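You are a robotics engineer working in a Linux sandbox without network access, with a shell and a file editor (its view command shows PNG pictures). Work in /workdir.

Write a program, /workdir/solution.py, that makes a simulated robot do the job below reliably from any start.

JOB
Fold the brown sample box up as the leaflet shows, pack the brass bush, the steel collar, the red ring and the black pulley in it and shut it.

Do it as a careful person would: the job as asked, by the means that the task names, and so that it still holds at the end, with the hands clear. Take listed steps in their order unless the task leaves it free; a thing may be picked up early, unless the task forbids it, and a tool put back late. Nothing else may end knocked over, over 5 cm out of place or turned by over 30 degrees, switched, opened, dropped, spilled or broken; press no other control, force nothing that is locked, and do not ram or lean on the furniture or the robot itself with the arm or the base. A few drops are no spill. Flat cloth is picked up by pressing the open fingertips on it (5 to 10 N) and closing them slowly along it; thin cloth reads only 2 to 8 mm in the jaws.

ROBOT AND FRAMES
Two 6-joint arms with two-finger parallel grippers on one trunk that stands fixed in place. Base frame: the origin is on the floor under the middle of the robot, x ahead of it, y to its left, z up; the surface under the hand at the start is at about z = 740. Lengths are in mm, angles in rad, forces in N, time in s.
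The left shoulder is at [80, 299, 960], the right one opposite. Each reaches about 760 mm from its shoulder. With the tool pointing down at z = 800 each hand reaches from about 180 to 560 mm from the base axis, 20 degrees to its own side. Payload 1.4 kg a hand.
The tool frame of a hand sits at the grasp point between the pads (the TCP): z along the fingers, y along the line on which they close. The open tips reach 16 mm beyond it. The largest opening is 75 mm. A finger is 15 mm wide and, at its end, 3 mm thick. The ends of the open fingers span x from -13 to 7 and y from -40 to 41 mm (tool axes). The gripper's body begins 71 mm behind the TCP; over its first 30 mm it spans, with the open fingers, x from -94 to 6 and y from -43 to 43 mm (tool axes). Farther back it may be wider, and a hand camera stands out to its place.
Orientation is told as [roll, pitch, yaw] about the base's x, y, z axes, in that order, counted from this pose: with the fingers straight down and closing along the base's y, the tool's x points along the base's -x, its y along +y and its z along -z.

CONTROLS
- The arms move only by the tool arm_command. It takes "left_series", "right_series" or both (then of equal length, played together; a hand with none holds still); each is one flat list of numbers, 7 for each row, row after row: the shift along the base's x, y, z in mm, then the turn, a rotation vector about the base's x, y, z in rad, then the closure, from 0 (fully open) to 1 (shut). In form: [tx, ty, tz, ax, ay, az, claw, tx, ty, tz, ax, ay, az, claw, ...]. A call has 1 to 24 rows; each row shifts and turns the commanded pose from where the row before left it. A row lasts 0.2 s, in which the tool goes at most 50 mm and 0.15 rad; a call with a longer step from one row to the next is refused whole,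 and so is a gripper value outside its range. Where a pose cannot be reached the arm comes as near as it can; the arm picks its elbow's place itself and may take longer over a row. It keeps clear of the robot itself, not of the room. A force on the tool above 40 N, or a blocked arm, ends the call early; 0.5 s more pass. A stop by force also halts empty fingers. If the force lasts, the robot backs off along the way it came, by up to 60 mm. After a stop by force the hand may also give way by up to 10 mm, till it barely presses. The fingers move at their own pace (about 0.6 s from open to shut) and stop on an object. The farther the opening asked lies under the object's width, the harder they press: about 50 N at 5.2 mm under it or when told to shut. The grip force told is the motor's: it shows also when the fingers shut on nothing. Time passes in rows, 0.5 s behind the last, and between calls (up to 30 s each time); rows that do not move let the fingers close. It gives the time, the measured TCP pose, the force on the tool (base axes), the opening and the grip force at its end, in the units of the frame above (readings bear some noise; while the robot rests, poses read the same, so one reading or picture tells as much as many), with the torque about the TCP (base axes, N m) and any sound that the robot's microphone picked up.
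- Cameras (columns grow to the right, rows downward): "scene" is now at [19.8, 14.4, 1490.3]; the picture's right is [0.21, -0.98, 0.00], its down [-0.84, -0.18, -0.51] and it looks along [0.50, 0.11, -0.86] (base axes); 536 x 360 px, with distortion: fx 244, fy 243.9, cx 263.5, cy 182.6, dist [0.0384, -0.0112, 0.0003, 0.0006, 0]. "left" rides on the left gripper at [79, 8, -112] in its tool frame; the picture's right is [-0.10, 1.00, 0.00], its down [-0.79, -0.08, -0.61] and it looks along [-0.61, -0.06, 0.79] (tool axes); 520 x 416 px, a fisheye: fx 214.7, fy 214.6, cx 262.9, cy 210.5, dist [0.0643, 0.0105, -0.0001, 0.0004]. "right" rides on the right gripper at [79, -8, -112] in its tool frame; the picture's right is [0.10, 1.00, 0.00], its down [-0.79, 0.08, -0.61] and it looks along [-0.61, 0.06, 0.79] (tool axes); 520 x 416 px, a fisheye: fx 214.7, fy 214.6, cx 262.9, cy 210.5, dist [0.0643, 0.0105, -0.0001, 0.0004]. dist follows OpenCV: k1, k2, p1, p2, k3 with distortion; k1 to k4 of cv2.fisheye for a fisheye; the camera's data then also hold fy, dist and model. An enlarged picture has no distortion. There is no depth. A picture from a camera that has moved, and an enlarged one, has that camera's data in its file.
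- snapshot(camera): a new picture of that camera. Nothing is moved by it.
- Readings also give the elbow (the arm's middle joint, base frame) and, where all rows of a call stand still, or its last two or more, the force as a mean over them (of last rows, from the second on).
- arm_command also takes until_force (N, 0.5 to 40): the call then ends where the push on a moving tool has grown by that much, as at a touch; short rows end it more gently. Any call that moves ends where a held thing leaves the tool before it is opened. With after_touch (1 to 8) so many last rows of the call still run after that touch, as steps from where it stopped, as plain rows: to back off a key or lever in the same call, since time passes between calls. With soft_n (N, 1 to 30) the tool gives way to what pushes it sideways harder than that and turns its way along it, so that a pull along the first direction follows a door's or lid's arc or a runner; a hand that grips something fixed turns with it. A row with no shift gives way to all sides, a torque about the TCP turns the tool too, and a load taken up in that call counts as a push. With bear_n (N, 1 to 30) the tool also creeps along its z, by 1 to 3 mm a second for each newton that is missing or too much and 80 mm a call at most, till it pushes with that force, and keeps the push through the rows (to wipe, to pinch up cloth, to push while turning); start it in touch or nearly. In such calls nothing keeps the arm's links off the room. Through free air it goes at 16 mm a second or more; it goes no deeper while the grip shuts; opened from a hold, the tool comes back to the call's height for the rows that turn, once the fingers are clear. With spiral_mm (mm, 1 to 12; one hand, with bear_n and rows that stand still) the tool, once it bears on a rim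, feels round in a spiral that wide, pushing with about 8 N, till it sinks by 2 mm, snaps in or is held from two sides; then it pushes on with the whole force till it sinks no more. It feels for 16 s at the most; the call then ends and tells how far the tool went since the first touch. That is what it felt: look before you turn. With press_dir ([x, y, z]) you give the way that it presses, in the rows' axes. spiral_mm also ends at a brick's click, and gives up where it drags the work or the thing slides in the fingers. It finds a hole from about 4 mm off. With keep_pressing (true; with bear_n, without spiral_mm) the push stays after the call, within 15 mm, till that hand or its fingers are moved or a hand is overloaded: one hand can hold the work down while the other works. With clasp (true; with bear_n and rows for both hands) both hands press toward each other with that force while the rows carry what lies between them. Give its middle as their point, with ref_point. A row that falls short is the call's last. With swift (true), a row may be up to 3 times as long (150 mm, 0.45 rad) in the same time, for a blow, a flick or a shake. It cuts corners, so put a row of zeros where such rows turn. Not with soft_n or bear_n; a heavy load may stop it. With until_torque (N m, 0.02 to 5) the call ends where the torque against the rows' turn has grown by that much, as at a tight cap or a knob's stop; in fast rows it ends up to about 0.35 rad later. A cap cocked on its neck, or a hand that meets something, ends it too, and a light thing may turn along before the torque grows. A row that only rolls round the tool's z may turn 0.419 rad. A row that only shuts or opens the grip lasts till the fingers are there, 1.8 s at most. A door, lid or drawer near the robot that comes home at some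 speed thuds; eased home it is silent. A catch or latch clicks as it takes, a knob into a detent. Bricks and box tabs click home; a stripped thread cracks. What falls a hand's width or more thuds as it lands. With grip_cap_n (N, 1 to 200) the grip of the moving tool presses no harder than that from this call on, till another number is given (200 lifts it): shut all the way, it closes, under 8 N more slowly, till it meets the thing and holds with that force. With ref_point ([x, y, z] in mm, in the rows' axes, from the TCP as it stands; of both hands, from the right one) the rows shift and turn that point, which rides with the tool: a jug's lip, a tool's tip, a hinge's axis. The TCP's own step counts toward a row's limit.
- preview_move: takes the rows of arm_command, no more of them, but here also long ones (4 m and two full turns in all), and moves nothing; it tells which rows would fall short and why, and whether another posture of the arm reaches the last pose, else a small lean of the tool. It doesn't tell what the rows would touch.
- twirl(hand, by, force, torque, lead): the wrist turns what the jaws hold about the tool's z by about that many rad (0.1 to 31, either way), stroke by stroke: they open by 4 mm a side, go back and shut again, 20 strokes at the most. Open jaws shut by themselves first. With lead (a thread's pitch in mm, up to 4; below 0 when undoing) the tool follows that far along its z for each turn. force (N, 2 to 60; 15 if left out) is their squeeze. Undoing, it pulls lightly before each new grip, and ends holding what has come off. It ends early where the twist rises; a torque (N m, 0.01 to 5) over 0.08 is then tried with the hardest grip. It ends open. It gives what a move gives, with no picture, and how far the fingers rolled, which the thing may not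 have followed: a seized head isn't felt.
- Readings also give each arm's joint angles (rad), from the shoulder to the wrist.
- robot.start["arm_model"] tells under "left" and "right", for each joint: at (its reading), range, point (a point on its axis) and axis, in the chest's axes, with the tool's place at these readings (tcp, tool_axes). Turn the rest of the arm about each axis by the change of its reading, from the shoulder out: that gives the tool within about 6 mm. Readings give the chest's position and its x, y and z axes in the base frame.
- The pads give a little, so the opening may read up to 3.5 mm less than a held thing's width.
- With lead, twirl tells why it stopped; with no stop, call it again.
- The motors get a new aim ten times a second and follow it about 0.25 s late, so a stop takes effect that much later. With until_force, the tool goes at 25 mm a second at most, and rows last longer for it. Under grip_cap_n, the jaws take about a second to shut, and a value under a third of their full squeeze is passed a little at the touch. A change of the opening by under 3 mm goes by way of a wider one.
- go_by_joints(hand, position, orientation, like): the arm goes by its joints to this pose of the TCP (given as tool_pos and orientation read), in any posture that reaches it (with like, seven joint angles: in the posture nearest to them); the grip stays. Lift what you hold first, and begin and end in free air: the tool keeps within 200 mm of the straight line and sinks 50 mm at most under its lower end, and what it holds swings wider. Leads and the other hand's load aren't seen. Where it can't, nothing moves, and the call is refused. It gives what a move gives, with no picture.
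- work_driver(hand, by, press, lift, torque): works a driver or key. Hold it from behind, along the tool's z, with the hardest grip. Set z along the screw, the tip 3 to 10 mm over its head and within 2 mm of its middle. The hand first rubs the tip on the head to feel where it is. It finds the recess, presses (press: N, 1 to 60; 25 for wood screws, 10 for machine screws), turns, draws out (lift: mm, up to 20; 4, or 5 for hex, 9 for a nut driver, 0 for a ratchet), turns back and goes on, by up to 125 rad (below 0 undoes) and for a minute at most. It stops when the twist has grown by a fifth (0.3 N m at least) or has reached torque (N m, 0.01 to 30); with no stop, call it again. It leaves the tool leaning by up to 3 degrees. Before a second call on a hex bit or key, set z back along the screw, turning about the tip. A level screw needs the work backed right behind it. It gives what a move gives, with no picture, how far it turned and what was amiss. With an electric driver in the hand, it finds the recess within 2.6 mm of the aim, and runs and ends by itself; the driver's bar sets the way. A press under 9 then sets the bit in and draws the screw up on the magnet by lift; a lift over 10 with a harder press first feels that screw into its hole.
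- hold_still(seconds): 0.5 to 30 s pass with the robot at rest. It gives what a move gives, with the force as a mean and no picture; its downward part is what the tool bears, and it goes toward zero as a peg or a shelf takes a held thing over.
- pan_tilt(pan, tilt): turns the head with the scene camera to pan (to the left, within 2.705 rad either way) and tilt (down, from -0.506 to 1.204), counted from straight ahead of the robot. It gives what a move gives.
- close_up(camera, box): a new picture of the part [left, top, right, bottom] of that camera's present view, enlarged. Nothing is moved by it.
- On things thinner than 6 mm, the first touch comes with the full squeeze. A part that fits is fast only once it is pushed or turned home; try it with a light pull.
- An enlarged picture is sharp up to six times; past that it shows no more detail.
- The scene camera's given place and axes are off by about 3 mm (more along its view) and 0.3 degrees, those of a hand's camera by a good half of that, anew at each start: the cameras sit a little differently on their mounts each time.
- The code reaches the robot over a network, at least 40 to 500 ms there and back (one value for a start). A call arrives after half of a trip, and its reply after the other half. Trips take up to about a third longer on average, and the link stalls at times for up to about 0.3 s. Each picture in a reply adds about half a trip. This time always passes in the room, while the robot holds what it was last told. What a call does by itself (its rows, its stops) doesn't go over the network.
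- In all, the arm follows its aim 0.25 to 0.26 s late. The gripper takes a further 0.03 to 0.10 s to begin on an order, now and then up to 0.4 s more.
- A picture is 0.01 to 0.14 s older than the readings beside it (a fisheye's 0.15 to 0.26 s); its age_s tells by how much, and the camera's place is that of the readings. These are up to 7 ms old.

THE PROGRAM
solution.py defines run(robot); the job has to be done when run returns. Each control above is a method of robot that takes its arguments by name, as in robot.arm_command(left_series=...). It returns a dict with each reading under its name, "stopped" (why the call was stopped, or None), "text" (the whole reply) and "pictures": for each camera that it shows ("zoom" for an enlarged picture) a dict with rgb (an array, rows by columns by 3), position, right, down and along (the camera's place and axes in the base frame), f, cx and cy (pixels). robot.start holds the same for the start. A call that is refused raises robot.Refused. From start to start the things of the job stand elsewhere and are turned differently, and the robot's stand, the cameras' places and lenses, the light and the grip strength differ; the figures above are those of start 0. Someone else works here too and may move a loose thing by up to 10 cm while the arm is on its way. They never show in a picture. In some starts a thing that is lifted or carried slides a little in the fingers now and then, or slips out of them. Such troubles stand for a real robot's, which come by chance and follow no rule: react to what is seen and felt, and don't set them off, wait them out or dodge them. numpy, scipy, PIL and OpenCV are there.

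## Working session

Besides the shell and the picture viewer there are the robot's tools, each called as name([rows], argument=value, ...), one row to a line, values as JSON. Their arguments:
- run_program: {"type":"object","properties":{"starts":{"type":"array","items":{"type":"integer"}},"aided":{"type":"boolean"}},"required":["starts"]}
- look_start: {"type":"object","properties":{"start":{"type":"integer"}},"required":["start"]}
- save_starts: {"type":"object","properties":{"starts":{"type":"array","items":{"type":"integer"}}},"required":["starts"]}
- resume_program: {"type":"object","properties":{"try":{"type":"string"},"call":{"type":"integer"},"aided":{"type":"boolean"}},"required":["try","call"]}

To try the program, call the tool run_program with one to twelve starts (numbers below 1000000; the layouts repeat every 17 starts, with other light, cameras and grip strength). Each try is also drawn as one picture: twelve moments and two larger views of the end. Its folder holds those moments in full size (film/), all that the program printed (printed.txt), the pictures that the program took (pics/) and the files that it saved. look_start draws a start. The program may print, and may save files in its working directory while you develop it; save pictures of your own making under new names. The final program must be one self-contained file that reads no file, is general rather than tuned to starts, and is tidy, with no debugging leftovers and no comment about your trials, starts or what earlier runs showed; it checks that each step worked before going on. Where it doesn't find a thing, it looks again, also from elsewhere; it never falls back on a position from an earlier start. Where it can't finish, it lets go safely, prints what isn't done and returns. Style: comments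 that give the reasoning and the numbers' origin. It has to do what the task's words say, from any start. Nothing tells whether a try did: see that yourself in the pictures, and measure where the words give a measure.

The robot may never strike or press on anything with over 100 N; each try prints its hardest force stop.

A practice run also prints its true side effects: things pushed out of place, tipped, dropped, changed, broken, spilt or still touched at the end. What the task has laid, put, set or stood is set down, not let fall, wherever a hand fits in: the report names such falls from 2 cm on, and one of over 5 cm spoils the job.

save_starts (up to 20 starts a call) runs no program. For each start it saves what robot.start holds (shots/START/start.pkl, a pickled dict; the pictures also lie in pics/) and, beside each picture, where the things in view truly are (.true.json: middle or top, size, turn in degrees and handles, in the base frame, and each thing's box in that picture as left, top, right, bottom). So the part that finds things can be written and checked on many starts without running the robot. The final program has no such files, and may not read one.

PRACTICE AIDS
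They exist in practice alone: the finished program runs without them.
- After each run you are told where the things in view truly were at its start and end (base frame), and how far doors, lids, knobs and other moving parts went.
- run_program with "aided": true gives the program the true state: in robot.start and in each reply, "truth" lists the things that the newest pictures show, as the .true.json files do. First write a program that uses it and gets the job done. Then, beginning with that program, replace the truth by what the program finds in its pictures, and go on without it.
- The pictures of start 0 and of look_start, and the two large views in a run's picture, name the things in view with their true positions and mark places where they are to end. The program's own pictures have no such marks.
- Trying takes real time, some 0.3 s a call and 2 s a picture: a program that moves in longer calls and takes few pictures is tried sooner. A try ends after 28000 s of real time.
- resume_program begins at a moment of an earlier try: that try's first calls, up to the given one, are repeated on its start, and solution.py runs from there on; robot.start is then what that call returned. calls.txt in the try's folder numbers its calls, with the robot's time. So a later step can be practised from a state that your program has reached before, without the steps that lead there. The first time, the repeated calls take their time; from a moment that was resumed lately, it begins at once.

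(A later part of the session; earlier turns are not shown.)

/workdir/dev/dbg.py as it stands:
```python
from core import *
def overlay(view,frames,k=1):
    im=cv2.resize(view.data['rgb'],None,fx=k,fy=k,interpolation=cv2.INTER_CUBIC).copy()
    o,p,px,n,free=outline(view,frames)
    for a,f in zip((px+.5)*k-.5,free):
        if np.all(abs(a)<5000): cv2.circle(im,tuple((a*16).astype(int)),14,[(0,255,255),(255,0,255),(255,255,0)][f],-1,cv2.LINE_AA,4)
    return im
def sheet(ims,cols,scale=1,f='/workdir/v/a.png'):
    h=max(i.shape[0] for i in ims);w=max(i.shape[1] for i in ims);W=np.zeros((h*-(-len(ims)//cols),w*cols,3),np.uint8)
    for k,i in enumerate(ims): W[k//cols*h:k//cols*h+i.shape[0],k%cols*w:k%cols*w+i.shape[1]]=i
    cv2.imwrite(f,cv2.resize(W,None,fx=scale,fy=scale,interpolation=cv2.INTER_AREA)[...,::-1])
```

```bash
cd /workdir; cat dev/core.py
```

```text
import cv2
import numpy as np
from scipy.spatial import cKDTree
from scipy.spatial.transform import Rotation

rad, deg = np.radians, np.degrees
X, Y, Z = np.eye(3)
HANDS = ('left', 'right')
TABLE = 740.0   # height of the bench top, from the job sheet
CARD = 3.0      # thickness of the board


# ---------------------------------------------------------------- small geometry

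def unit(v):
    return v / (np.linalg.norm(v, axis=-1, keepdims=True) + 1e-12)


def turn(axis, angle):
    """Rotation matrix about a unit axis."""
    c, s = np.cos(angle), np.sin(angle)
    x, y, z = axis
    k = 1 - c
    return np.array([[c + x * x * k, x * y * k - z * s, x * z * k + y * s],
                     [y * x * k + z * s, c + y * y * k, y * z * k - x * s],
                     [z * x * k - y * s, z * y * k + x * s, c + z * z * k]])


def from_vector(v):
    angle = np.linalg.norm(v)
    return turn(np.asarray(v) / angle, angle) if angle > 1e-12 else np.eye(3)


def to_vector(R):
    return Rotation.from_matrix(R).as_rotvec()


def in_polygon(poly, pts):
    a, b, y = poly, np.roll(poly, -1, 0), pts[:, 1:2]
    rise = np.where(b[:, 1] == a[:, 1], 1e-9, b[:, 1] - a[:, 1])
    cross = ((a[:, 1] > y) != (b[:, 1] > y)) & (pts[:, :1] < a[:, 0] + (b[:, 0] - a[:, 0]) * (y - a[:, 1]) / rise)
    return cross.sum(1) % 2 == 1


# ---------------------------------------------------------------- the box

class Panel:
    """One flat piece of the blank. Its hinge runs through `at`; `out` points from there into the piece."""

    def __init__(self, parent, at, out, outline, slots=()):
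        self.parent = parent
        self.at, self.out = np.array([*at, 0.]), np.array([*out, 0.])
        self.axis = np.cross(self.out, Z)
        self.poly = np.array(outline, float)
        self.width = ((self.poly - self.at[:2]) @ self.out[:2]).max()
        pts, normals, in_slot = [], [], []
        for k, ring in enumerate([self.poly, *map(np.array, slots)]):
            for a, b in zip(ring, np.roll(ring, -1, 0)):
                length = np.linalg.norm(b - a)
                n = max(1, round(length / 6)) if length > 8 or k else 0
                pts += [[*(a + (b - a) * (i + .5) / n), 0] for i in range(n)]
                normals += [[(b - a)[1] / length, (a - b)[0] / length, 0]] * n
                in_slot += [k > 0] * n
        self.rim, self.rim_normal, self.in_slot = np.array(pts), np.array(normals), np.array(in_slot)
        low, high = self.poly.min(0) + 2, self.poly.max(0)
        grid = np.mgrid[low[0]:high[0]:9, low[1]:high[1]:9].reshape(2, -1).T
        grid = grid[in_polygon(self.poly, grid)]
        self.face = np.c_[grid, np.zeros(len(grid))]


def cut_pattern():
    """The blank as measured on enlarged pictures (mm). Origin: middle of the floor; v runs toward the lid."""
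    def both(half):
        return half + [(-u, v) for u, v in half[::-1]]

    slots = [[(u, -72.7), (u, -68.3), (u + 37, -68.3), (u + 37, -72.7)] for u in (-69, 32)]
    p = {'floor': Panel(None, (0, 0), (0, 1), both([(91.5, -76.5), (91.5, 76.5)]), slots),
         'front': Panel('floor', (0, -76.5), (0, -1), both([(91.5, -125), (91.5, -76.5)])),
         'top': Panel('front', (0, -125), (0, -1), both([(89, -131), (89, -125)])),
         'inner': Panel('top', (0, -131), (0, -1), both(
             [(33.5, -178), (35.5, -181), (65.5, -181), (67.5, -178), (86.3, -178), (88.7, -131)])),
         'back': Panel('floor', (0, 76.5), (0, 1), both([(91.5, 76.5), (91.5, 125)])),
         'lid': Panel('back', (0, 125), (0, 1), both([(87.5, 125), (87.5, 268)])),
         'flap': Panel('lid', (0, 268), (0, 1), both([(82, 268), (71, 307)]))}
    for s, k in ((1, '+'), (-1, '-')):
        def side(outline):
            return [(s * u, v) for u, v in outline][::s]

        p['side' + k] = Panel('floor', (s * 91.5, 0), (s, 0), side(
            [(91.5, -73.5), (139.5, -73.5), (139.5, 73.5), (91.5, 73.5)]))
        p['front ear' + k] = Panel('side' + k, (s * 116, -73.5), (0, -1), side(
            [(94.5, -133.5), (128, -133.5), (137.5, -113.5), (137.5, -73.5), (94.5, -73.5)]))
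        p['back ear' + k] = Panel('side' + k, (s * 116, 73.5), (0, 1), side(
            [(94.5, 73.5), (137.5, 73.5), (137.5, 108.3), (128, 128.3), (94.5, 128.3)]))
        p['wing' + k] = Panel('lid', (s * 87.5, 210), (s, 0), side(
            [(87.5, 130.5), (95, 132), (103, 138), (116, 153), (127, 175), (127, 245), (87.5, 260)]))
    return p


PANELS = cut_pattern()
HINGES = list(PANELS)[1:]


def ancestry(name):
    return [] if name == 'floor' else [name] + ancestry(PANELS[name].parent)


def place_panels(pose, angles):
    """For each panel (R, t) that takes points of the flat pattern (z = 0 mid-card) to the base frame."""
    frames = {'floor': (turn(Z, pose[2]), np.array([pose[0], pose[1], TABLE + CARD / 2]))}
    for name in HINGES:
        p = PANELS[name]
        R, t = frames[p.parent]
        fold = turn(p.axis, rad(angles[name]))
        frames[name] = R @ fold, t + R @ (p.at - fold @ p.at)
    return frames


def card_depth(frames, eye, pts):
    """How far along the ray from the eye through each point card is first met, in mm past that point."""
    rays = pts - eye
    far = np.linalg.norm(rays, axis=1)
    depth = np.full(len(pts), np.inf)
    for name, (R, t) in frames.items():
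        o, d = (eye - t) @ R, rays @ R
        k = (np.sign(o[2]) * CARD / 2 - o[2]) / np.where(abs(d[:, 2]) < 1e-9, 1e-9, d[:, 2])
        hit = (k > 0) & in_polygon(PANELS[name].poly, o[:2] + d[:, :2] * k[:, None])
        depth[hit] = np.minimum(depth[hit], ((k - 1) * far)[hit])
    return depth


# ---------------------------------------------------------------- the arms

class Chain:
    """Kinematics of one arm from robot.start['arm_model']; its third entry is a joint this arm lacks."""
    USED = [0, 1, 3, 4, 5, 6]

    def __init__(self, model, chest):
        self.at, self.range = np.array(model['at'])[self.USED], np.array(model['range'])[self.USED]
        self.point = np.array(model['point'])[self.USED] + chest
        self.axis = unit(np.array(model['axis'])[self.USED])
        self.tcp = np.array(model['tcp']) + chest
        self.R = Rotation.from_matrix(np.array(model['tool_axes']).T).as_matrix()

    def forward(self, q):
        """TCP, tool axes, and a point on and the direction of every joint's axis."""
        R, t, points, axes = np.eye(3), np.zeros(3), np.empty((6, 3)), np.empty((6, 3))
        for i in range(6):
            points[i], axes[i] = R @ self.point[i] + t, R @ self.axis[i]
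            R = R @ turn(self.axis[i], q[i] - self.at[i])
            t = points[i] - R @ self.point[i]
        return R @ self.tcp + t, R @ self.R, points, axes

    def inverse(self, p, R, q, offsets=0):
        """Joint angles nearest to q for a tool pose, and the miss in mm (200 mm stand for 1 rad).
        Where the true angles are off their readings, the joints' ends are off by as much."""
        for _ in range(40):
            p1, R1, points, axes = self.forward(q)
            miss = np.r_[p - p1, 200 * to_vector(R @ R1.T)]
            if np.linalg.norm(miss) < 0.05:
                break
            J = np.c_[np.cross(axes, p1 - points), 200 * axes].T
            step = np.linalg.solve(J.T @ J + 25 * np.eye(6), J.T @ miss)
            q, before = np.clip(q + step * min(1, 0.5 / abs(step).max()), *self.range.T + offsets), q
            if abs(q - before).max() < 1e-4:
                break
        return q, np.linalg.norm(miss)


def read_pose(reply, hand):
    R = Rotation.from_euler('xyz', reply[hand + '_orientation']).as_matrix() @ np.diag([-1., 1, -1])
    return np.array(reply[hand + '_tool_pos']), R


# ---------------------------------------------------------------- pictures

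class View:
    """A picture with its camera. `tint` is about +0.3 on brown card, 0 on grey and -0.3 on the green bench."""

    def __init__(self, picture, cast=None):
        self.data = picture
        self.eye = np.array(picture['position'], float)
        self.R = Rotation.from_matrix(np.array([picture[k] for k in ('right', 'down', 'along')]).T).as_matrix()
        self.rgb = cv2.GaussianBlur(picture['rgb'].astype(np.float32), (0, 0), 0.7)
        r, g, b = np.moveaxis(self.rgb + 8, 2, 0)
        tint, yellow = np.log(r / np.sqrt(g * b)), np.log(g / b)
        if cast is None:
            # Each camera has its own colour cast, but card always lies 0.57 in tint and 0.25 in yellow above
            # the bench: the commonest such pair of colours is those two.
            count = np.histogram2d(tint[g > 40], yellow[g > 40], (120, 80), [(-0.5, 0.7), (-0.25, 0.55)])[0]
            count = cv2.GaussianBlur(count, (0, 0), 1.5)
            pairs = count[:-57, :-25] * np.sqrt(count[57:, 25:])
            cast = np.array(np.unravel_index(pairs.argmax(), pairs.shape)) / 100 - [0.22, 0.255]
        self.cast = cast
        self.tint, self.yellow = (tint - cast[0]).astype(np.float32), (yellow - cast[1]).astype(np.float32)
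        self.warmth = (r * np.exp(-cast[0]) - (g + b) / 2).astype(np.float32)
        self.shade = np.log(r + g + b).astype(np.float32)

    def project(self, pts):
        d = self.data
        x, y, z = np.moveaxis((pts - self.eye) @ self.R, -1, 0)
        k = d.get('dist')
        if d.get('model') == 'fisheye':
            r = np.hypot(x, y) + 1e-9
            t = np.arctan2(r, z)
            scale = t * (1 + k[0] * t ** 2 + k[1] * t ** 4 + k[2] * t ** 6 + k[3] * t ** 8) / r
            a, b = x * scale, y * scale
        else:
            a, b = x / np.maximum(z, 1), y / np.maximum(z, 1)
            if d.get('model') == 'radial':
                r2 = np.minimum(a * a + b * b, 3)
                scale = 1 + k[0] * r2 + k[1] * r2 ** 2 + k[4] * r2 ** 3
                a, b = (a * scale + 2 * k[2] * a * b + k[3] * (r2 + 2 * a * a),
                        b * scale + k[2] * (r2 + 2 * b * b) + 2 * k[3] * a * b)
        return np.stack([d['f'] * a + d['cx'], d.get('fy', d['f']) * b + d['cy']], -1)

    @staticmethod
    def sample(plane, px):
        """Values of an image plane at pixel positions of shape (n, m, 2); NaN outside the picture."""
        px = px.astype(np.float32)
        return cv2.remap(plane, px[..., 0], px[..., 1], cv2.INTER_LINEAR, borderValue=np.nan)


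FREE, ON_CARD, SLOT = range(3)   # what lies behind an edge: the room, more card, the inside of a slot
RECOGNISED = 0.8                 # a right fit meets over 0.9 of the outline, a wrong one seldom this share


def outline(view, frames):
    """Visible points on the card's edges: owner panel, place, pixel, outward image normal, kind of edge."""
    owner = np.concatenate([[i] * len(p.rim) for i, p in enumerate(PANELS.values())])
    slot = np.concatenate([p.in_slot for p in PANELS.values()])
    pts = np.concatenate([PANELS[n].rim @ R.T + t for n, (R, t) in frames.items()])
    out = np.concatenate([PANELS[n].rim_normal @ R.T for n, (R, t) in frames.items()])
    face = np.array([R[:, 2] for R, t in frames.values()])[owner]
    ray, along = unit(pts - view.eye), np.cross(face, out)
    across = unit(np.cross(along, ray))
    across *= np.sign((across * out).sum(1))[:, None]
    # Of the two corners of the cut edge, the one that sticks out farther makes the outline.
    pts = pts + face * np.where(slot, 1, np.sign((face * across).sum(1)))[:, None] * CARD / 2
    behind = np.minimum(card_depth(frames, view.eye, pts + across), card_depth(frames, view.eye, pts + 5 * across))
    keep = ((behind > np.where(slot, -8, 12)) & (card_depth(frames, view.eye, pts - across) > -8)
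            & (abs((along * ray).sum(1)) < 0.95) & (~slot | (np.linalg.norm(pts - view.eye, axis=1) < 1.3 * view.data['f'])))
    kind = np.where(slot, SLOT, np.where(np.isinf(behind), FREE, ON_CARD))
    owner, pts, across, along, kind = (a[keep] for a in (owner, pts, across, along, kind))
    px = view.project(pts)
    tangent = unit(view.project(pts + along) - px)
    normal = np.c_[tangent[:, 1], -tangent[:, 0]]
    normal *= np.sign((normal * (view.project(pts + across) - px)).sum(1))[:, None]
    return owner, pts, px, normal, kind


def edge_strength(view, px, normal, kind, reach):
    """Evidence (0..1) for a card edge at each half pixel within `reach` along the normals."""
    offsets = np.arange(-reach - 3, reach + 3.01, 0.5)
    line = px[:, None] + offsets[None, :, None] * normal[:, None]
    tint, warmth, shade = (view.sample(plane, line) for plane in (view.tint, view.warmth, view.shade))
    with np.errstate(invalid='ignore'):
        inside, beyond, darker = tint[:, :-12] > 0.15, tint[:, 12:], shade[:, 4:-8] - shade[:, 8:-4]
        # The robot is dark grey: an edge against it is its own outline, not the card's.
        room = (beyond < -0.1) | ((beyond < 0.12) & (shade[:, :-12] - shade[:, 12:] < 0.8))
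        step = (warmth[:, 4:-8] - warmth[:, 8:-4]) / (abs(warmth[:, :-12]) + abs(warmth[:, 12:]) + 15)
        evidence = np.choose(kind[:, None], [step * room, abs(darker) * 3 * (beyond > 0.15), darker.clip(0, 0.7)])
    return offsets[6:-6], np.nan_to_num(evidence * inside)


class Tracker:
    """Kalman filter over the box (place, turn, 14 creases) and the errors of both arms and the head camera.

    An arm's error is a set of joint offsets: a lasting part, and a part that holds near the last look only
    (play and sag change with the posture). So a look from a hand gives that hand's place relative to the box.
    """
    POSE, ANGLES, HEAD = slice(0, 3), slice(3, 17), slice(17, 23)
    LASTING = {'left': slice(23, 29), 'right': slice(29, 35)}
    LOCAL = {'left': slice(35, 41), 'right': slice(41, 47)}
    LOCAL_SPREAD = np.array([.005, .005, .008, .015, .015, .015])

    def __init__(self, chains):
        self.chains = chains
        self.x = np.zeros(47)
        # The job sheet's figures: head camera 3 mm and 0.3 degrees, hands 2 to 6 degrees in all.
        self.P = np.diag(np.r_[20, 20, .1, [.3] * 14, [3] * 3, [.005] * 3, [.02, .03, .03, .05, .03, .03] * 2,
                               self.LOCAL_SPREAD, self.LOCAL_SPREAD] ** 2)
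        self.casts = {}

    @property
    def pose(self):
        return self.x[self.POSE]

    @property
    def angles(self):
        return dict(zip(HINGES, self.x[self.ANGLES]))

    def frames(self, **changed):
        return place_panels(self.pose, {**self.angles, **changed})

    def offsets(self, hand):
        return self.x[self.LASTING[hand]] + self.x[self.LOCAL[hand]]

    def forget(self, index, value, spread):
        self.x[index] = value
        self.P[index, :] = self.P[:, index] = 0
        self.P[index, index] = np.square(spread)

    def set_angle(self, name, value, spread):
        self.forget(3 + HINGES.index(name), value, spread)

    def spread(self, name):
        i = 3 + HINGES.index(name)
        return np.sqrt(self.P[i, i])

    def loosen(self, mm, turned):
        self.P[[0, 1, 2], [0, 1, 2]] += np.square([mm, mm, turned])

    def feel(self, hand, slopes, error):
        """Take in a touch that finds a hand `error` mm off along a direction with these slopes in its joints."""
        row = np.zeros(len(self.x))
        row[self.LASTING[hand]] = row[self.LOCAL[hand]] = slopes
        gain = self.P @ row / (row @ self.P @ row + 1.5 ** 2)
        self.x, self.P = self.x + gain * error, self.P - np.outer(gain, row @ self.P)

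    def view(self, picture, camera, q=None):
        """Wrap a new picture; q: the joint readings of the hand that carries the camera."""
        view = View(picture, self.casts.get(camera))
        self.casts[camera] = view.cast
        view.camera, view.q, view.given = camera, q, (view.eye, view.R)
        if camera in HANDS:
            self.forget(np.r_[self.LOCAL[camera]], 0, self.LOCAL_SPREAD)
        self.correct(view)
        return view

    def correct(self, view):
        eye, R = view.given
        if view.camera in HANDS:
            chain = self.chains[view.camera]
            p0, R0 = chain.forward(view.q)[:2]
            p1, R1, view.points, view.axes = chain.forward(view.q + self.offsets(view.camera))
            view.eye, view.R = p1 + R1 @ R0.T @ (eye - p0), R1 @ R0.T @ R
        else:
            view.eye, view.R = eye + self.x[self.HEAD][:3], from_vector(self.x[self.HEAD][3:]) @ R

    def jacobian(self, view, frames, owner, pts, px, normal):
        """How far each outline point moves along its image normal for a unit change of each state."""
        g = np.stack([((view.project(pts + 0.1 * e) - px) * normal).sum(1) / 0.1 for e in np.eye(3)], 1)

        def swing(point, axis):
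            return (np.cross(axis, pts - point) * g).sum(1)

        J = np.zeros((len(pts), len(self.x)))
        J[:, :2], J[:, 2] = g[:, :2], swing(frames['floor'][1], Z)
        for i, name in enumerate(HINGES):
            R, t = frames[name]
            carried = np.array([name in ancestry(other) for other in PANELS])[owner]
            J[:, 3 + i] = carried * rad(swing(R @ PANELS[name].at + t, R @ PANELS[name].axis))
        if view.camera in HANDS:
            J[:, self.LASTING[view.camera]] = J[:, self.LOCAL[view.camera]] = np.stack(
                [-swing(p, a) for p, a in zip(view.points, view.axes)], 1)
        else:
            J[:, self.HEAD] = -np.c_[g, np.stack([swing(view.eye, e) for e in np.eye(3)], 1)]
        return J

    def fit(self, view, reaches=(24, 16, 10, 6, 4, 3, 2)):
        """Pull the model onto the edges in the picture; returns the share and number of edge points met."""
        x0, weight0 = self.x.copy(), np.linalg.inv(self.P)
        for reach in reaches:
            self.correct(view)
            frames = self.frames()
            owner, pts, px, normal, kind = outline(view, frames)
            if len(pts) < 10:
                self.x = x0
                return 0, 0
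            offsets, strength = edge_strength(view, px, normal, kind, reach)
            best = (strength * np.exp(-(offsets / (1.5 * reach)) ** 2)).argmax(1).clip(2, len(offsets) - 3)
            near = np.take_along_axis(strength, best[:, None] + np.arange(-2, 3), 1)
            peak = (near - near[:, 2:3] / 2).clip(0)
            error = offsets[best] + 0.5 * (peak @ np.arange(-2, 3)) / (peak.sum(1) + 1e-9)
            # Card on card is a faint cue that creases and shadows mimic: trust it only close up, and less.
            trust = (near[:, 2] > 0.15) * np.choose(kind, [1, 0.3 * (reach <= 6), 0.6 * (reach <= 10)])
            J = self.jacobian(view, frames, owner, pts, px, normal)
            sigma, step = max(reach / 3, 0.8), np.zeros(len(x0))
            for _ in range(6):
                # Neighbouring points share their errors, so four of them count as one.
                w = trust / (1 + ((error - J @ step) / (1.5 * sigma)) ** 2) ** 2 / sigma ** 2 / 4
                information = J.T @ (J * w[:, None]) + weight0
                step = np.linalg.solve(information, J.T @ (w * error) - weight0 @ (self.x - x0))
            self.x = self.x + step
        self.P = np.linalg.inv(information)
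        self.correct(view)
        met = (trust > 0) & (abs(error - J @ step) < 1.5)
        # A point that should be card but shows bench, or the other way round, speaks against the fit.
        with np.errstate(invalid='ignore'):
            tint = view.sample(view.tint, px[:, None] + np.array([-4, 4])[None, :, None] * normal[:, None])
            wrong = (kind != SLOT) & (tint[:, 0] < -0.15) | (kind == FREE) & (tint[:, 1] > 0.2)
        return met.sum() / max(1, met.sum() + (wrong & ~met).sum()), int((met & (kind != ON_CARD)).sum())

    def follow(self, view):
        """Fit a picture; where that goes badly, try again with more doubt about the creases and the place.
        A fit that stays bad is not believed. Returns the share of the outline that was met."""
        x0, P0, best = self.x, self.P, (0, self.x, self.P)
        for doubt, radius in ((0, 0), (1, 0), (1, 48), (1, 132)):
            self.x, self.P = x0.copy(), P0.copy()
            self.loosen(12 * doubt, 0.06 * doubt)
            for i, (name, angle) in enumerate(self.angles.items(), 3):
                if doubt and self.spread(name) > 3:
                    self.set_angle(name, angle, 25)
                elif angle > 5:
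                    # A folded crease creeps, and a neighbour's fold may have pushed it.
                    self.P[i, i] += (6 if doubt else 1) ** 2
            if radius:
                self.correct(view)
                self.search(view, self.pose[:2], radius, self.pose[2] + rad(np.arange(-4, 5) * radius / 22))
            share, count = self.fit(view)
            if count > 30 and share > best[0] + 0.02:
                best = share, self.x, self.P
            if best[0] > 0.93:
                break
        self.x, self.P = best[1:] if best[0] > RECOGNISED else (x0, P0)
        self.correct(view)
        self.share = best[0], count, doubt + radius
        return best[0]

    def choose(self, views, guesses):
        """Of several guesses at some creases' angles, go on with the one that fits the pictures best."""
        x0, P0, outcomes = self.x, self.P, []
        for guess in guesses:
            self.x, self.P = x0.copy(), P0.copy()
            for name, angle in guess.items():
                self.set_angle(name, angle, 8)
            outcomes.append((sum(self.follow(view) for view in views), self.x, self.P))
        _, self.x, self.P = max(outcomes, key=lambda outcome: outcome[0])

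    def search(self, view, centre, radius, turns):
        """Coarse place and turn of the box from its colour: card inside the outline, none just outside."""
        frames = place_panels((0, 0, 0), self.angles)
        inner = np.concatenate([PANELS[n].face @ R.T + t for n, (R, t) in frames.items()])[::4]
        outer = np.concatenate([(PANELS[n].rim + 12 * PANELS[n].rim_normal) @ R.T + t
                                for n, (R, t) in frames.items()])
        evidence = np.clip(view.tint / 0.2, -1, 1)
        best = (-np.inf, None)
        for pitch, spin in ((12, turns), (4, rad([-4, -2, 0, 2, 4]))):
            shifts = np.mgrid[-radius:radius + 1:pitch, -radius:radius + 1:pitch, :1].reshape(3, -1).T + [*centre, 0]
            for yaw in spin + (0 if best[1] is None else best[1][2]):
                R = turn(Z, yaw)
                rim = outer[np.isinf(card_depth(frames, (view.eye - [*centre, 0]) @ R, outer))][::2]
                seen = [np.nan_to_num(view.sample(evidence, view.project(p @ R.T + shifts[:, None])))
                        for p in (inner, rim)]
                score = seen[0].mean(1) - seen[1].mean(1)
                if score.max() > best[0]:
                    best = score.max(), np.r_[shifts[score.argmax(), :2], yaw]
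            centre, radius = best[1][:2], 12
        self.forget(np.arange(3), best[1], [8, 8, 0.04])
        return best[0]


# ---------------------------------------------------------------- the parts

# Radius and height of the widest face that shows from above (the bush's is its foot flange), height of the
# fingertips that hold it (on that flange), and its width there. Measured on enlarged pictures.
PARTS = {'brass bush': (21, 3, 3, 28), 'steel collar': (20, 17, 0, 40),
         'red ring': (23, 18, 0, 46), 'black pulley': (24, 18, 0, 48)}
ROUND = np.array([turn(Z, a) @ X for a in np.arange(20) * np.pi / 10])


def likeness(view, name, places, within, without):
    """How well the picture shows a part standing at each place: its colour so many mm within its rim and the
    ground's so many without. Gives the share of the rim where both hold, and the mean step in colour there.
    Places above the bench's top are on card."""
    radius, height = PARTS[name][:2]

    def colours(r, up):
        px = view.project(places[:, None] + r * ROUND + up * Z)
        return np.nan_to_num([view.sample(plane, px) for plane in (view.tint, view.yellow, view.shade)])

    tint, yellow, shade = colours(radius - within, height)
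    beyond = colours(radius + without, 19 * ((places - view.eye) @ ROUND.T > 0)[..., None])
    brighter = shade - beyond[2]
    # Glare may wash the bench's green out; close up, where little else can mimic a part, less of it will do.
    close = np.linalg.norm(places - view.eye, axis=1, keepdims=True) < 1.3 * view.data['f']
    card, bench = (beyond[0] > 0.17) & (beyond[0] < 0.5), beyond[0] < np.where(close, -0.11, -0.16)
    # A part on the bench may stand close beside the blank; between the two colours lies a blurred seam.
    ground = np.where(places[:, 2:] > TABLE + 1, card, np.maximum(bench, 0.7 * card))
    if name == 'brass bush':
        colour = (yellow > 0.36) & (tint > 0.3)
    elif name == 'red ring':
        colour = (tint > 0.5) & (yellow < 0.3)
    else:
        # Steel and the pulley's glossy top both mirror the room. From afar the one is light and the other dark;
        # close up the surer sign is the collar's wide bore, where the pulley has a plain face.
        change = abs(colours(radius - 6, height) - colours(8.5, height))
        plain = ((change[0] < 0.08) & (change[2] < 0.2)).mean(1, keepdims=True)
        solid, bored = close & (plain > 0.6), close & (plain < 0.4)
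        colour = ((abs(tint) < 0.17) & (bored | ~solid & (brighter > -0.3)) if name == 'steel collar'
                  else (tint < 0.12) & (solid & (tint > -0.1) | ~bored & (brighter < -0.25)))
    step = np.linalg.norm([tint - beyond[0], yellow - beyond[1], 0.4 * brighter], axis=0)
    return (colour * ground * np.tanh(step / np.where(close, 0.07, 0.12))).mean(1), (colour * ground * step).mean(1)


def find_part(view, name, centre, reach, taken=()):
    """Where the part stands, within `reach` (x, y) of `centre` and not on a place that another one has taken,
    and how sure that is (0..1)."""
    places = np.mgrid[-reach[0]:reach[0] + 1:5, -reach[1]:reach[1] + 1:5, :1].reshape(3, -1).T + centre
    for other in taken:
        places = places[np.linalg.norm(places - other, axis=1) > 28]
    # Colours bleed over some three pixels, which from afar is a centimetre.
    pixel = np.linalg.norm(centre - view.eye) / view.data['f']
    score = np.concatenate([likeness(view, name, some, 6, 4 + 2.5 * pixel)[0] for some in np.array_split(places, 4)])
    places = places[score.argmax()] + np.mgrid[-10:11, -10:11, :1].reshape(3, -1).T
    pixel = np.linalg.norm(places[0] - view.eye) / view.data['f']
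    sharp = likeness(view, name, places, 1.5 + pixel, 1.5 + pixel)[1]
    weight = (sharp - 0.85 * sharp.max()).clip(1e-9)
    return weight @ places / weight.sum(), score.max()
```

```bash
cd /workdir; cat dev/rig.py; cat dev/lab.py
```

```text
import re
import time
from contextlib import suppress
from core import *

# ---------------------------------------------------------------- moving

TIP = np.array([0, 0, 16.])                         # end of the shut fingers, in the tool frame
STIFFNESS = np.array([80, 80, 80, 10, 10, 10]) * 1e3  # N mm per rad, from how far a pushing arm trails its aim
DOWN = np.diag([-1., 1, -1])                        # tool axes with the fingers straight down
SHORT = r'(left|right) hand out of reach.*?\(row (\d+): .*?short by ([\d.]+) mm and ([\d.]+) rad'


class Trouble(Exception):
    """A move or a step did not go as planned."""


def leaning(yaw, lean=0, toward=0):
    """Tool turned by yaw about the vertical, its body then leant toward a compass direction (all degrees)."""
    return from_vector(rad(lean) * turn(Z, rad(toward)) @ Y) @ turn(Z, rad(yaw)) @ DOWN


class Rig:
    """The robot, with what has been seen of its errors and of the box."""

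    def __init__(self, robot):
        self.robot, self.reply = robot, robot.start
        chest = np.array(robot.start['chest position'])
        self.chains = {h: Chain(robot.start['arm_model'][h], chest) for h in HANDS}
        self.box = Tracker(self.chains)
        self.sent = {h: read_pose(self.reply, h) for h in HANDS}
        self.opening = {h: 75. for h in HANDS}
        self.lag = {h: np.zeros(6) for h in HANDS}
        self.clicks = 0

    def call(self, name, **arguments):
        try:
            reply = getattr(self.robot, name)(**arguments)
        except self.robot.Refused as refusal:
            raise Trouble(str(refusal))
        self.reply = {**self.reply, **reply}
        self.clicks += sum(line.count('click') for line in re.findall(r'heard:.*', reply['text']))
        return reply

    def joints(self, hand):
        read = np.array(self.reply[hand + '_joint angles'])[Chain.USED]
        return self.chains[hand].inverse(*read_pose(self.reply, hand), read)[0]

    def width(self, hand):
        return self.reply[hand + '_grip_width']

    def where(self, hand, at=TIP):
        """True place of a point of the tool, and the tool's true axes."""
        p, R = self.chains[hand].forward(self.joints(hand) + self.box.offsets(hand))[:2]
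        return p + R @ at, R

    def touched(self, hand, at):
        """A point of the tool stands on the bench; under a light load it reads 1.5 mm too deep."""
        point = self.where(hand, at)[0]
        points, axes = self.chains[hand].forward(self.joints(hand) + self.box.offsets(hand))[2:]
        self.box.feel(hand, np.cross(axes, point - points)[:, 2], TABLE - 1.5 - point[2])

    def picture(self, camera):
        # A hand camera's picture is up to 0.26 s old: it must not date from the end of the last move.
        time.sleep(0.3)
        picture = self.call('snapshot', camera=camera)['pictures'][camera]
        return self.box.view(picture, camera, self.joints(camera) if camera in HANDS else None)

    def look(self, camera):
        """Bring the box up to date from a new picture; the head camera helps where a hand's has lost it."""
        for eye in (camera, 'scene', camera):
            if self.box.follow(self.picture(eye)) > RECOGNISED and eye == camera:
                return
        raise Trouble('the box is not recognised')

    def solve(self, hand, point, R, at=TIP):
        """True joint angles that put the tool point `at` on `point`; None where there are none."""
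        now = self.joints(hand)
        for seed in (now, np.r_[now[:5], 0]):
            q, miss = self.chains[hand].inverse(point - R @ at, R, seed, self.box.offsets(hand))
            if miss < 1:
                return q

    def reaches(self, hand, poses, spare=0.06):
        """Whether all (point, R) are within reach with `spare` rad left in each joint for sag and pushing."""
        low, high = self.chains[hand].range.T + self.box.offsets(hand)
        solutions = (self.solve(hand, *pose) for pose in poses)
        return all(q is not None and (q > low + spare).all() and (q < high - spare).all() for q in solutions)

    def aim(self, hand, point, R, at=TIP, force=None, moment=0, opening=None):
        """The pose to send so that the tool point `at` truly comes to `point` and exerts a force (N) and a
        moment (N mm) there: the joints are springs, so each is sent its torque's worth beyond the place."""
        chain, q = self.chains[hand], self.solve(hand, point, R, at)
        if q is None:
            raise Trouble(f'the {hand} hand does not reach {np.round(point)}')
        if force is not None:
            points, axes = chain.forward(q)[2:]
            q = q + (axes * (np.cross(point - points, force) + moment)).sum(1) / STIFFNESS
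        return *chain.forward(q - self.box.offsets(hand) + self.lag[hand])[:2], opening

    def steps(self, hand, way, step, spin):
        """A way cut into aims that lie at most `step` mm and `spin` rad apart."""
        (p, R), opening, aims = self.sent[hand], self.opening[hand], []
        for p1, R1, opening1 in way:
            opening1 = opening if opening1 is None else opening1
            swing = to_vector(R1 @ R.T)
            n = int(max(1, np.ceil(np.linalg.norm(p1 - p) / step), np.ceil(np.linalg.norm(swing) / spin)))
            # The fingers open in step with the way, but shut in one go: only that gives their full squeeze.
            first = min(opening1, max(opening, self.width(hand))) if opening1 > opening else opening1
            aims += [(p + k * (p1 - p), from_vector(k * swing) @ R, first + k * (opening1 - first))
                     for k in np.arange(1, n + 1) / n]
            p, R, opening = p1, R1, opening1
        return aims

    def rows(self, hand, aims):
        before = [self.sent[hand], *aims]
        return [float(x) for (p1, R1, opening), (p, R, *_) in zip(aims, before)
                for x in (*p1 - p, *to_vector(R1 @ R.T), np.clip(1 - opening / 75, 0, 1))]

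    def move(self, ways, step=45, spin=0.14, **options):
        """Send each hand along its way, a list of aims, by at most `step` mm and `spin` rad a row."""
        while any(ways.values()):
            ways = {h: self.steps(h, way or [(*self.sent[h], None)], step, spin) for h, way in ways.items()}
            count = min(24, max(map(len, ways.values())))
            part = {h: (way + way[-1:] * count)[:count] for h, way in ways.items()}
            reply = self.call('arm_command', **{h + '_series': self.rows(h, part[h]) for h in ways}, **options)
            short = {h: (int(row), float(mm), float(angle)) for h, row, mm, angle in re.findall(SHORT, reply['text'])}
            # A row that falls short is the call's last, and the aim stays at the nearest pose within reach.
            count = min([count] + [row for row, _, _ in short.values()])
            for h in ways:
                (p, R, self.opening[h]), (p1, R1) = part[h][count - 1], read_pose(reply, h)
                _, mm, angle = short.get(h, (0, 0, 0))
                self.sent[h] = p + mm * unit(p1 - p), from_vector(angle * unit(to_vector(R1 @ R.T))) @ R
            if 'commanded pose is now the measured' in reply['text']:
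                # A stop takes the load off both arms; one that only holds the work down has to bear on it again.
                idle = {h: [(*self.sent[h], None)] for h in HANDS if h not in ways}
                self.sent = {h: read_pose(reply, h) for h in HANDS}
                self.move(idle, step=6)
            # Aims lie beyond their poses by the load's worth, and ways through the air have room to spare.
            if reply['stopped'] or any(mm > (25 if step > 30 else 8) or angle > 0.15 for _, mm, angle in short.values()):
                raise Trouble(reply['stopped'] or 'a pose was out of reach')
            ways = {h: way[count:] for h, way in ways.items()}

    def meets_body(self, hand, point, R, at):
        """Whether the robot would refuse to press down at a pose because the hand comes too near its trunk."""
        way = self.route(hand, point + 50 * Z, R, at, 75)[:-2] + [self.aim(hand, point, R, at, -4 * Z, opening=75)]
        rows = self.rows(hand, self.steps(hand, way, np.inf, np.inf))
        return "robot's body" in self.call('preview_move', **{hand + '_series': rows})['text']

    def push(self, hand, way, **options):
        """A move on which card may spring out of the jaws: that stops the robot, but here it is no loss."""
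        for _ in range(4):
            try:
                return self.move({hand: way}, **options)
            except Trouble as trouble:
                if 'left the tool' not in str(trouble):
                    raise
                way = way[-1:]

    def wait(self, seconds):
        self.call('hold_still', seconds=seconds)

    def grip(self, hand, opening, **options):
        self.move({hand: [(*self.sent[hand], opening)]}, **options)

    def route(self, hand, point, R, at=TIP, opening=None, clear=70):
        """Aims that take the hand up till its tips are `clear` mm over the bench, across and down to a pose.
        The way across is straight in the joints, so that no joint meets its end on it."""
        chain, now = self.chains[hand], self.joints(hand)
        level = TABLE + clear + (chain.forward(now + self.lag[hand])[0] - self.where(hand, 0 * Z)[0])[2]

        def raised(p, R):
            return p + Z * max(0, level - (p + R @ TIP)[2]), R

        goal = self.aim(hand, point, R, at, opening=opening)
        first = chain.inverse(*raised(*self.sent[hand]), now)[0]
        last = chain.inverse(*raised(*goal[:2]), self.solve(hand, point, R, at))[0]
        count = int(abs(last - first).max() / 0.4) + 2
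        way = [(*raised(*chain.forward(q)[:2]), None) for q in np.linspace(first, last, count)]
        # The goal is repeated for two rows, in which the arm comes to rest.
        return way[:-1] + [(*way[-1][:2], opening)] + [goal] * 3

    def learn_lag(self, hand):
        """In free air the gap between the aim and the reading is sag and friction; later aims allow for it."""
        q = self.joints(hand)
        self.lag[hand] = self.chains[hand].inverse(*self.sent[hand], q)[0] - q

    def travel(self, hand, point, R, at=TIP, opening=None, clear=70):
        self.move({hand: self.route(hand, point, R, at, opening, clear)}, grip_cap_n=200)
        self.learn_lag(hand)

    def settle(self, hand, point, R, at=TIP, within=1.5, tries=2):
        """Go the last bit to a pose in free air and work off what sag and friction leave of the way."""
        for _ in range(tries):
            self.move({hand: [self.aim(hand, point, R, at)] * 2}, step=15)
            self.learn_lag(hand)
            if np.linalg.norm(self.where(hand, at)[0] - point) < within:
                break
"""Development wrapper: log, truth, overlays, resume."""
import pickle, glob, os, time, traceback
import rig as _rig
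from rig import *
from dbg import overlay
np.set_printoptions(precision=1,suppress=True,linewidth=200)
LOG=open('log.txt','w')
def log(*a): print(*a,file=LOG,flush=True)
SHORT={'right side':'side+','left side':'side-','right front ear':'front ear+','left front ear':'front ear-','right back ear':'back ear+','left back ear':'back ear-','front wall':'front','wall top':'top','inner wall':'inner','back wall':'back','lid':'lid','lid flap':'flap','right lid wing':'wing+','left lid wing':'wing-'}
AB={n:''.join(w[0] for w in n.split())+(n[-1] if n[-1] in '+-' else n[1]) for n in HINGES}
START=int(os.getcwd().split('start')[-1]) if 'start' in os.getcwd() else -1
CUR=[None];_follow=Tracker.follow
def follow(box,view):
    r=_follow(box,view);s=CUR[0]
    if s: cv2.imwrite(f'ov{s.n:03d}.png',overlay(view,box.frames())[...,::-1]);log('  look',view.camera,'%.2f %d d%d'%box.share,s.state())
    return r
Tracker.follow=follow
class Lab(Rig):
    def __init__(s,robot):
        s.clicks=0;s.truth={};s.n=0;s.rec=[];s.np=0;s.resumed=False
        if robot.start['t']>0.5:
            r=robot.start;best=(1e9,)
            for f in sorted(glob.glob(f'/workdir/runs/*start{START}/state.pkl'))[-40:]:
                fh=open(f,'rb')
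                while True:
                    try: key,blob=pickle.load(fh)
                    except Exception: break
                    d=abs(r['t']-key[0])*.05+sum(np.linalg.norm(np.array(r[h+'_tool_pos'])-k) for h,k in zip(HANDS,key[1:]))
                    if d<=best[0]+1e-9: best=(d,blob,f)
            s.__dict__.update(pickle.loads(best[1]));s.robot=robot;s.reply={**s.reply,**r};s.resumed=True;s.box.__dict__.setdefault('casts',{c:np.array([v,0]) for c,v in s.box.__dict__.get('grey',{}).items()});log('resumed',round(best[0],2),best[2],'call',s.n)
        else: Rig.__init__(s,robot)
        s.note(robot.start)
    def note(s,r):
        for t in r.get('truth',[]): s.truth[t['name']]=t
        now={t['name']:t for t in r.get('truth',[])}
        if now: s.fresh=set(now)
        if 'brown sample box lid' in now and 'brown sample box' in now and 'brown sample box back wall' not in now:
            d=np.array(now['brown sample box lid']['pivot'])-now['brown sample box']['centre'];n='brown sample box back wall'
            s.truth[n]={'now':deg(np.arctan2(d[2]-125*np.sin(rad(now['brown sample box']['tilt'])),np.hypot(*d[:2])-76.5))};s.fresh.add(n)
    def save(s):
        s.job={k:v for k,v in s.jobref.__dict__.items() if k not in('rig','box')};d={k:v for k,v in s.__dict__.items() if k not in('robot','reply','jobref')};d['reply']={k:v for k,v in s.reply.items() if k not in('pictures','truth','text')}
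        with open('state.pkl','ab') as f: pickle.dump(((s.reply['t'],*[np.array(s.reply[h+'_tool_pos']) for h in HANDS]),pickle.dumps(d)),f)
    def call(s,name,**k):
        s.save()
        r=Rig.call(s,name,**k);s.n+=1;s.note(r)
        if name in('arm_command','hold_still'):
            extra=[l for l in r['text'].split('\n') if l and not l.startswith(('t:','left_','right_','chest','head','left joints','right joints','stops so far'))]
            if extra: log('   >',s.n,' | '.join(extra)[:220])
        return r
    def ta(s): return {SHORT[n[17:]]:t['now'] for n,t in s.truth.items() if 'now' in t and n[17:] in SHORT}
    def tpose(s):
        b=s.truth['brown sample box'];return np.array([*b['centre'][:2],rad(b['yaw'])])
    def state(s):
        p=s.box.pose;ta=s.ta();A=s.box.angles;o=f"#{s.n} t{s.reply['t']:.0f} box {p[0]:.0f},{p[1]:.0f},{deg(p[2])%360:.0f}"
        if 'brown sample box' in s.truth:
            b=s.truth['brown sample box'];o+=f" (true {b['centre'][0]:.0f},{b['centre'][1]:.0f},{b['yaw']%360:.0f} z{b['centre'][2]-740:.0f} tilt{b['tilt']})"
        return o+' '+' '.join(f"{AB[n]}={A[n]:.0f}"+(f"({ta[n]:.0f})" if n in ta else '') for n in HINGES if abs(A[n])>2 or abs(ta.get(n,0))>2)
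    def picture(s,camera):
        view=Rig.picture(s,camera)
        pickle.dump((view.data,camera,view.q,s.box.x,s.box.P,s.box.casts,{**s.ta(),**{n:s.truth[n] for n in PARTS if n in s.fresh}}),open(f'view{s.n:03d}.pkl','wb'))
        cv2.imwrite(f'ov{s.n:03d}.png',view.data['rgb'][...,::-1]);CUR[0]=s;return view
    def report(s,h,name,tag):
        r=s.reply;ta={SHORT[n[17:]]:t['now'] for n,t in s.truth.items() if 'now' in t and n[17:] in SHORT and n in s.fresh};log('   ',s.n,tag,name,'w%.1f g%.0f'%(s.width(h),r[h+'_grip_force']),'F',np.array(r[h+'_force']),'M',np.array(r[h+'_moment'])*10,' '.join(f'{AB[n]}={a:.1f}' for n,a in ta.items() if abs(a)>2 and name in PANELS and (n==name or n in ancestry(name) or name in ancestry(n) or name=='front' and n[:4] in('side','fron') or name=="lid" and n[:4]!="fron" and n not in("top","inner"))))
    def say(s,t): log('  !!',s.n,t)
    def note_part(s,name,p,cam):
        t=s.truth.get(name)
        log('   ',s.n,'part',name,cam,p if p is None else p-TABLE*Z,'err',None if p is None or t is None else (p-t['centre'])[:2],'true z',t and (t['centre'][2]-740,t['tilt']))
    def snap(s,camera,box=None):
        picture=(s.call('snapshot',camera=camera)['pictures'][camera] if box is None else s.call('close_up',camera=camera,box=box)['pictures']['zoom'])
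        cv2.imwrite(f'ov{s.n:03d}.png',picture['rgb'][...,::-1])
def guarded(f):
    def run(robot):
        from shut import Job
        g=Lab(robot);job=Job(g)
        if g.resumed: job.__dict__.update(g.job);job.rig=g;job.box=g.box
        g.jobref=job
        try: f(g,job)
        except Exception: log(''.join(l+'\n' for l in traceback.format_exc().split('\n')[-14:] if '^^' not in l and '~~' not in l))
        g.save();log('END',g.state())
    return run
```

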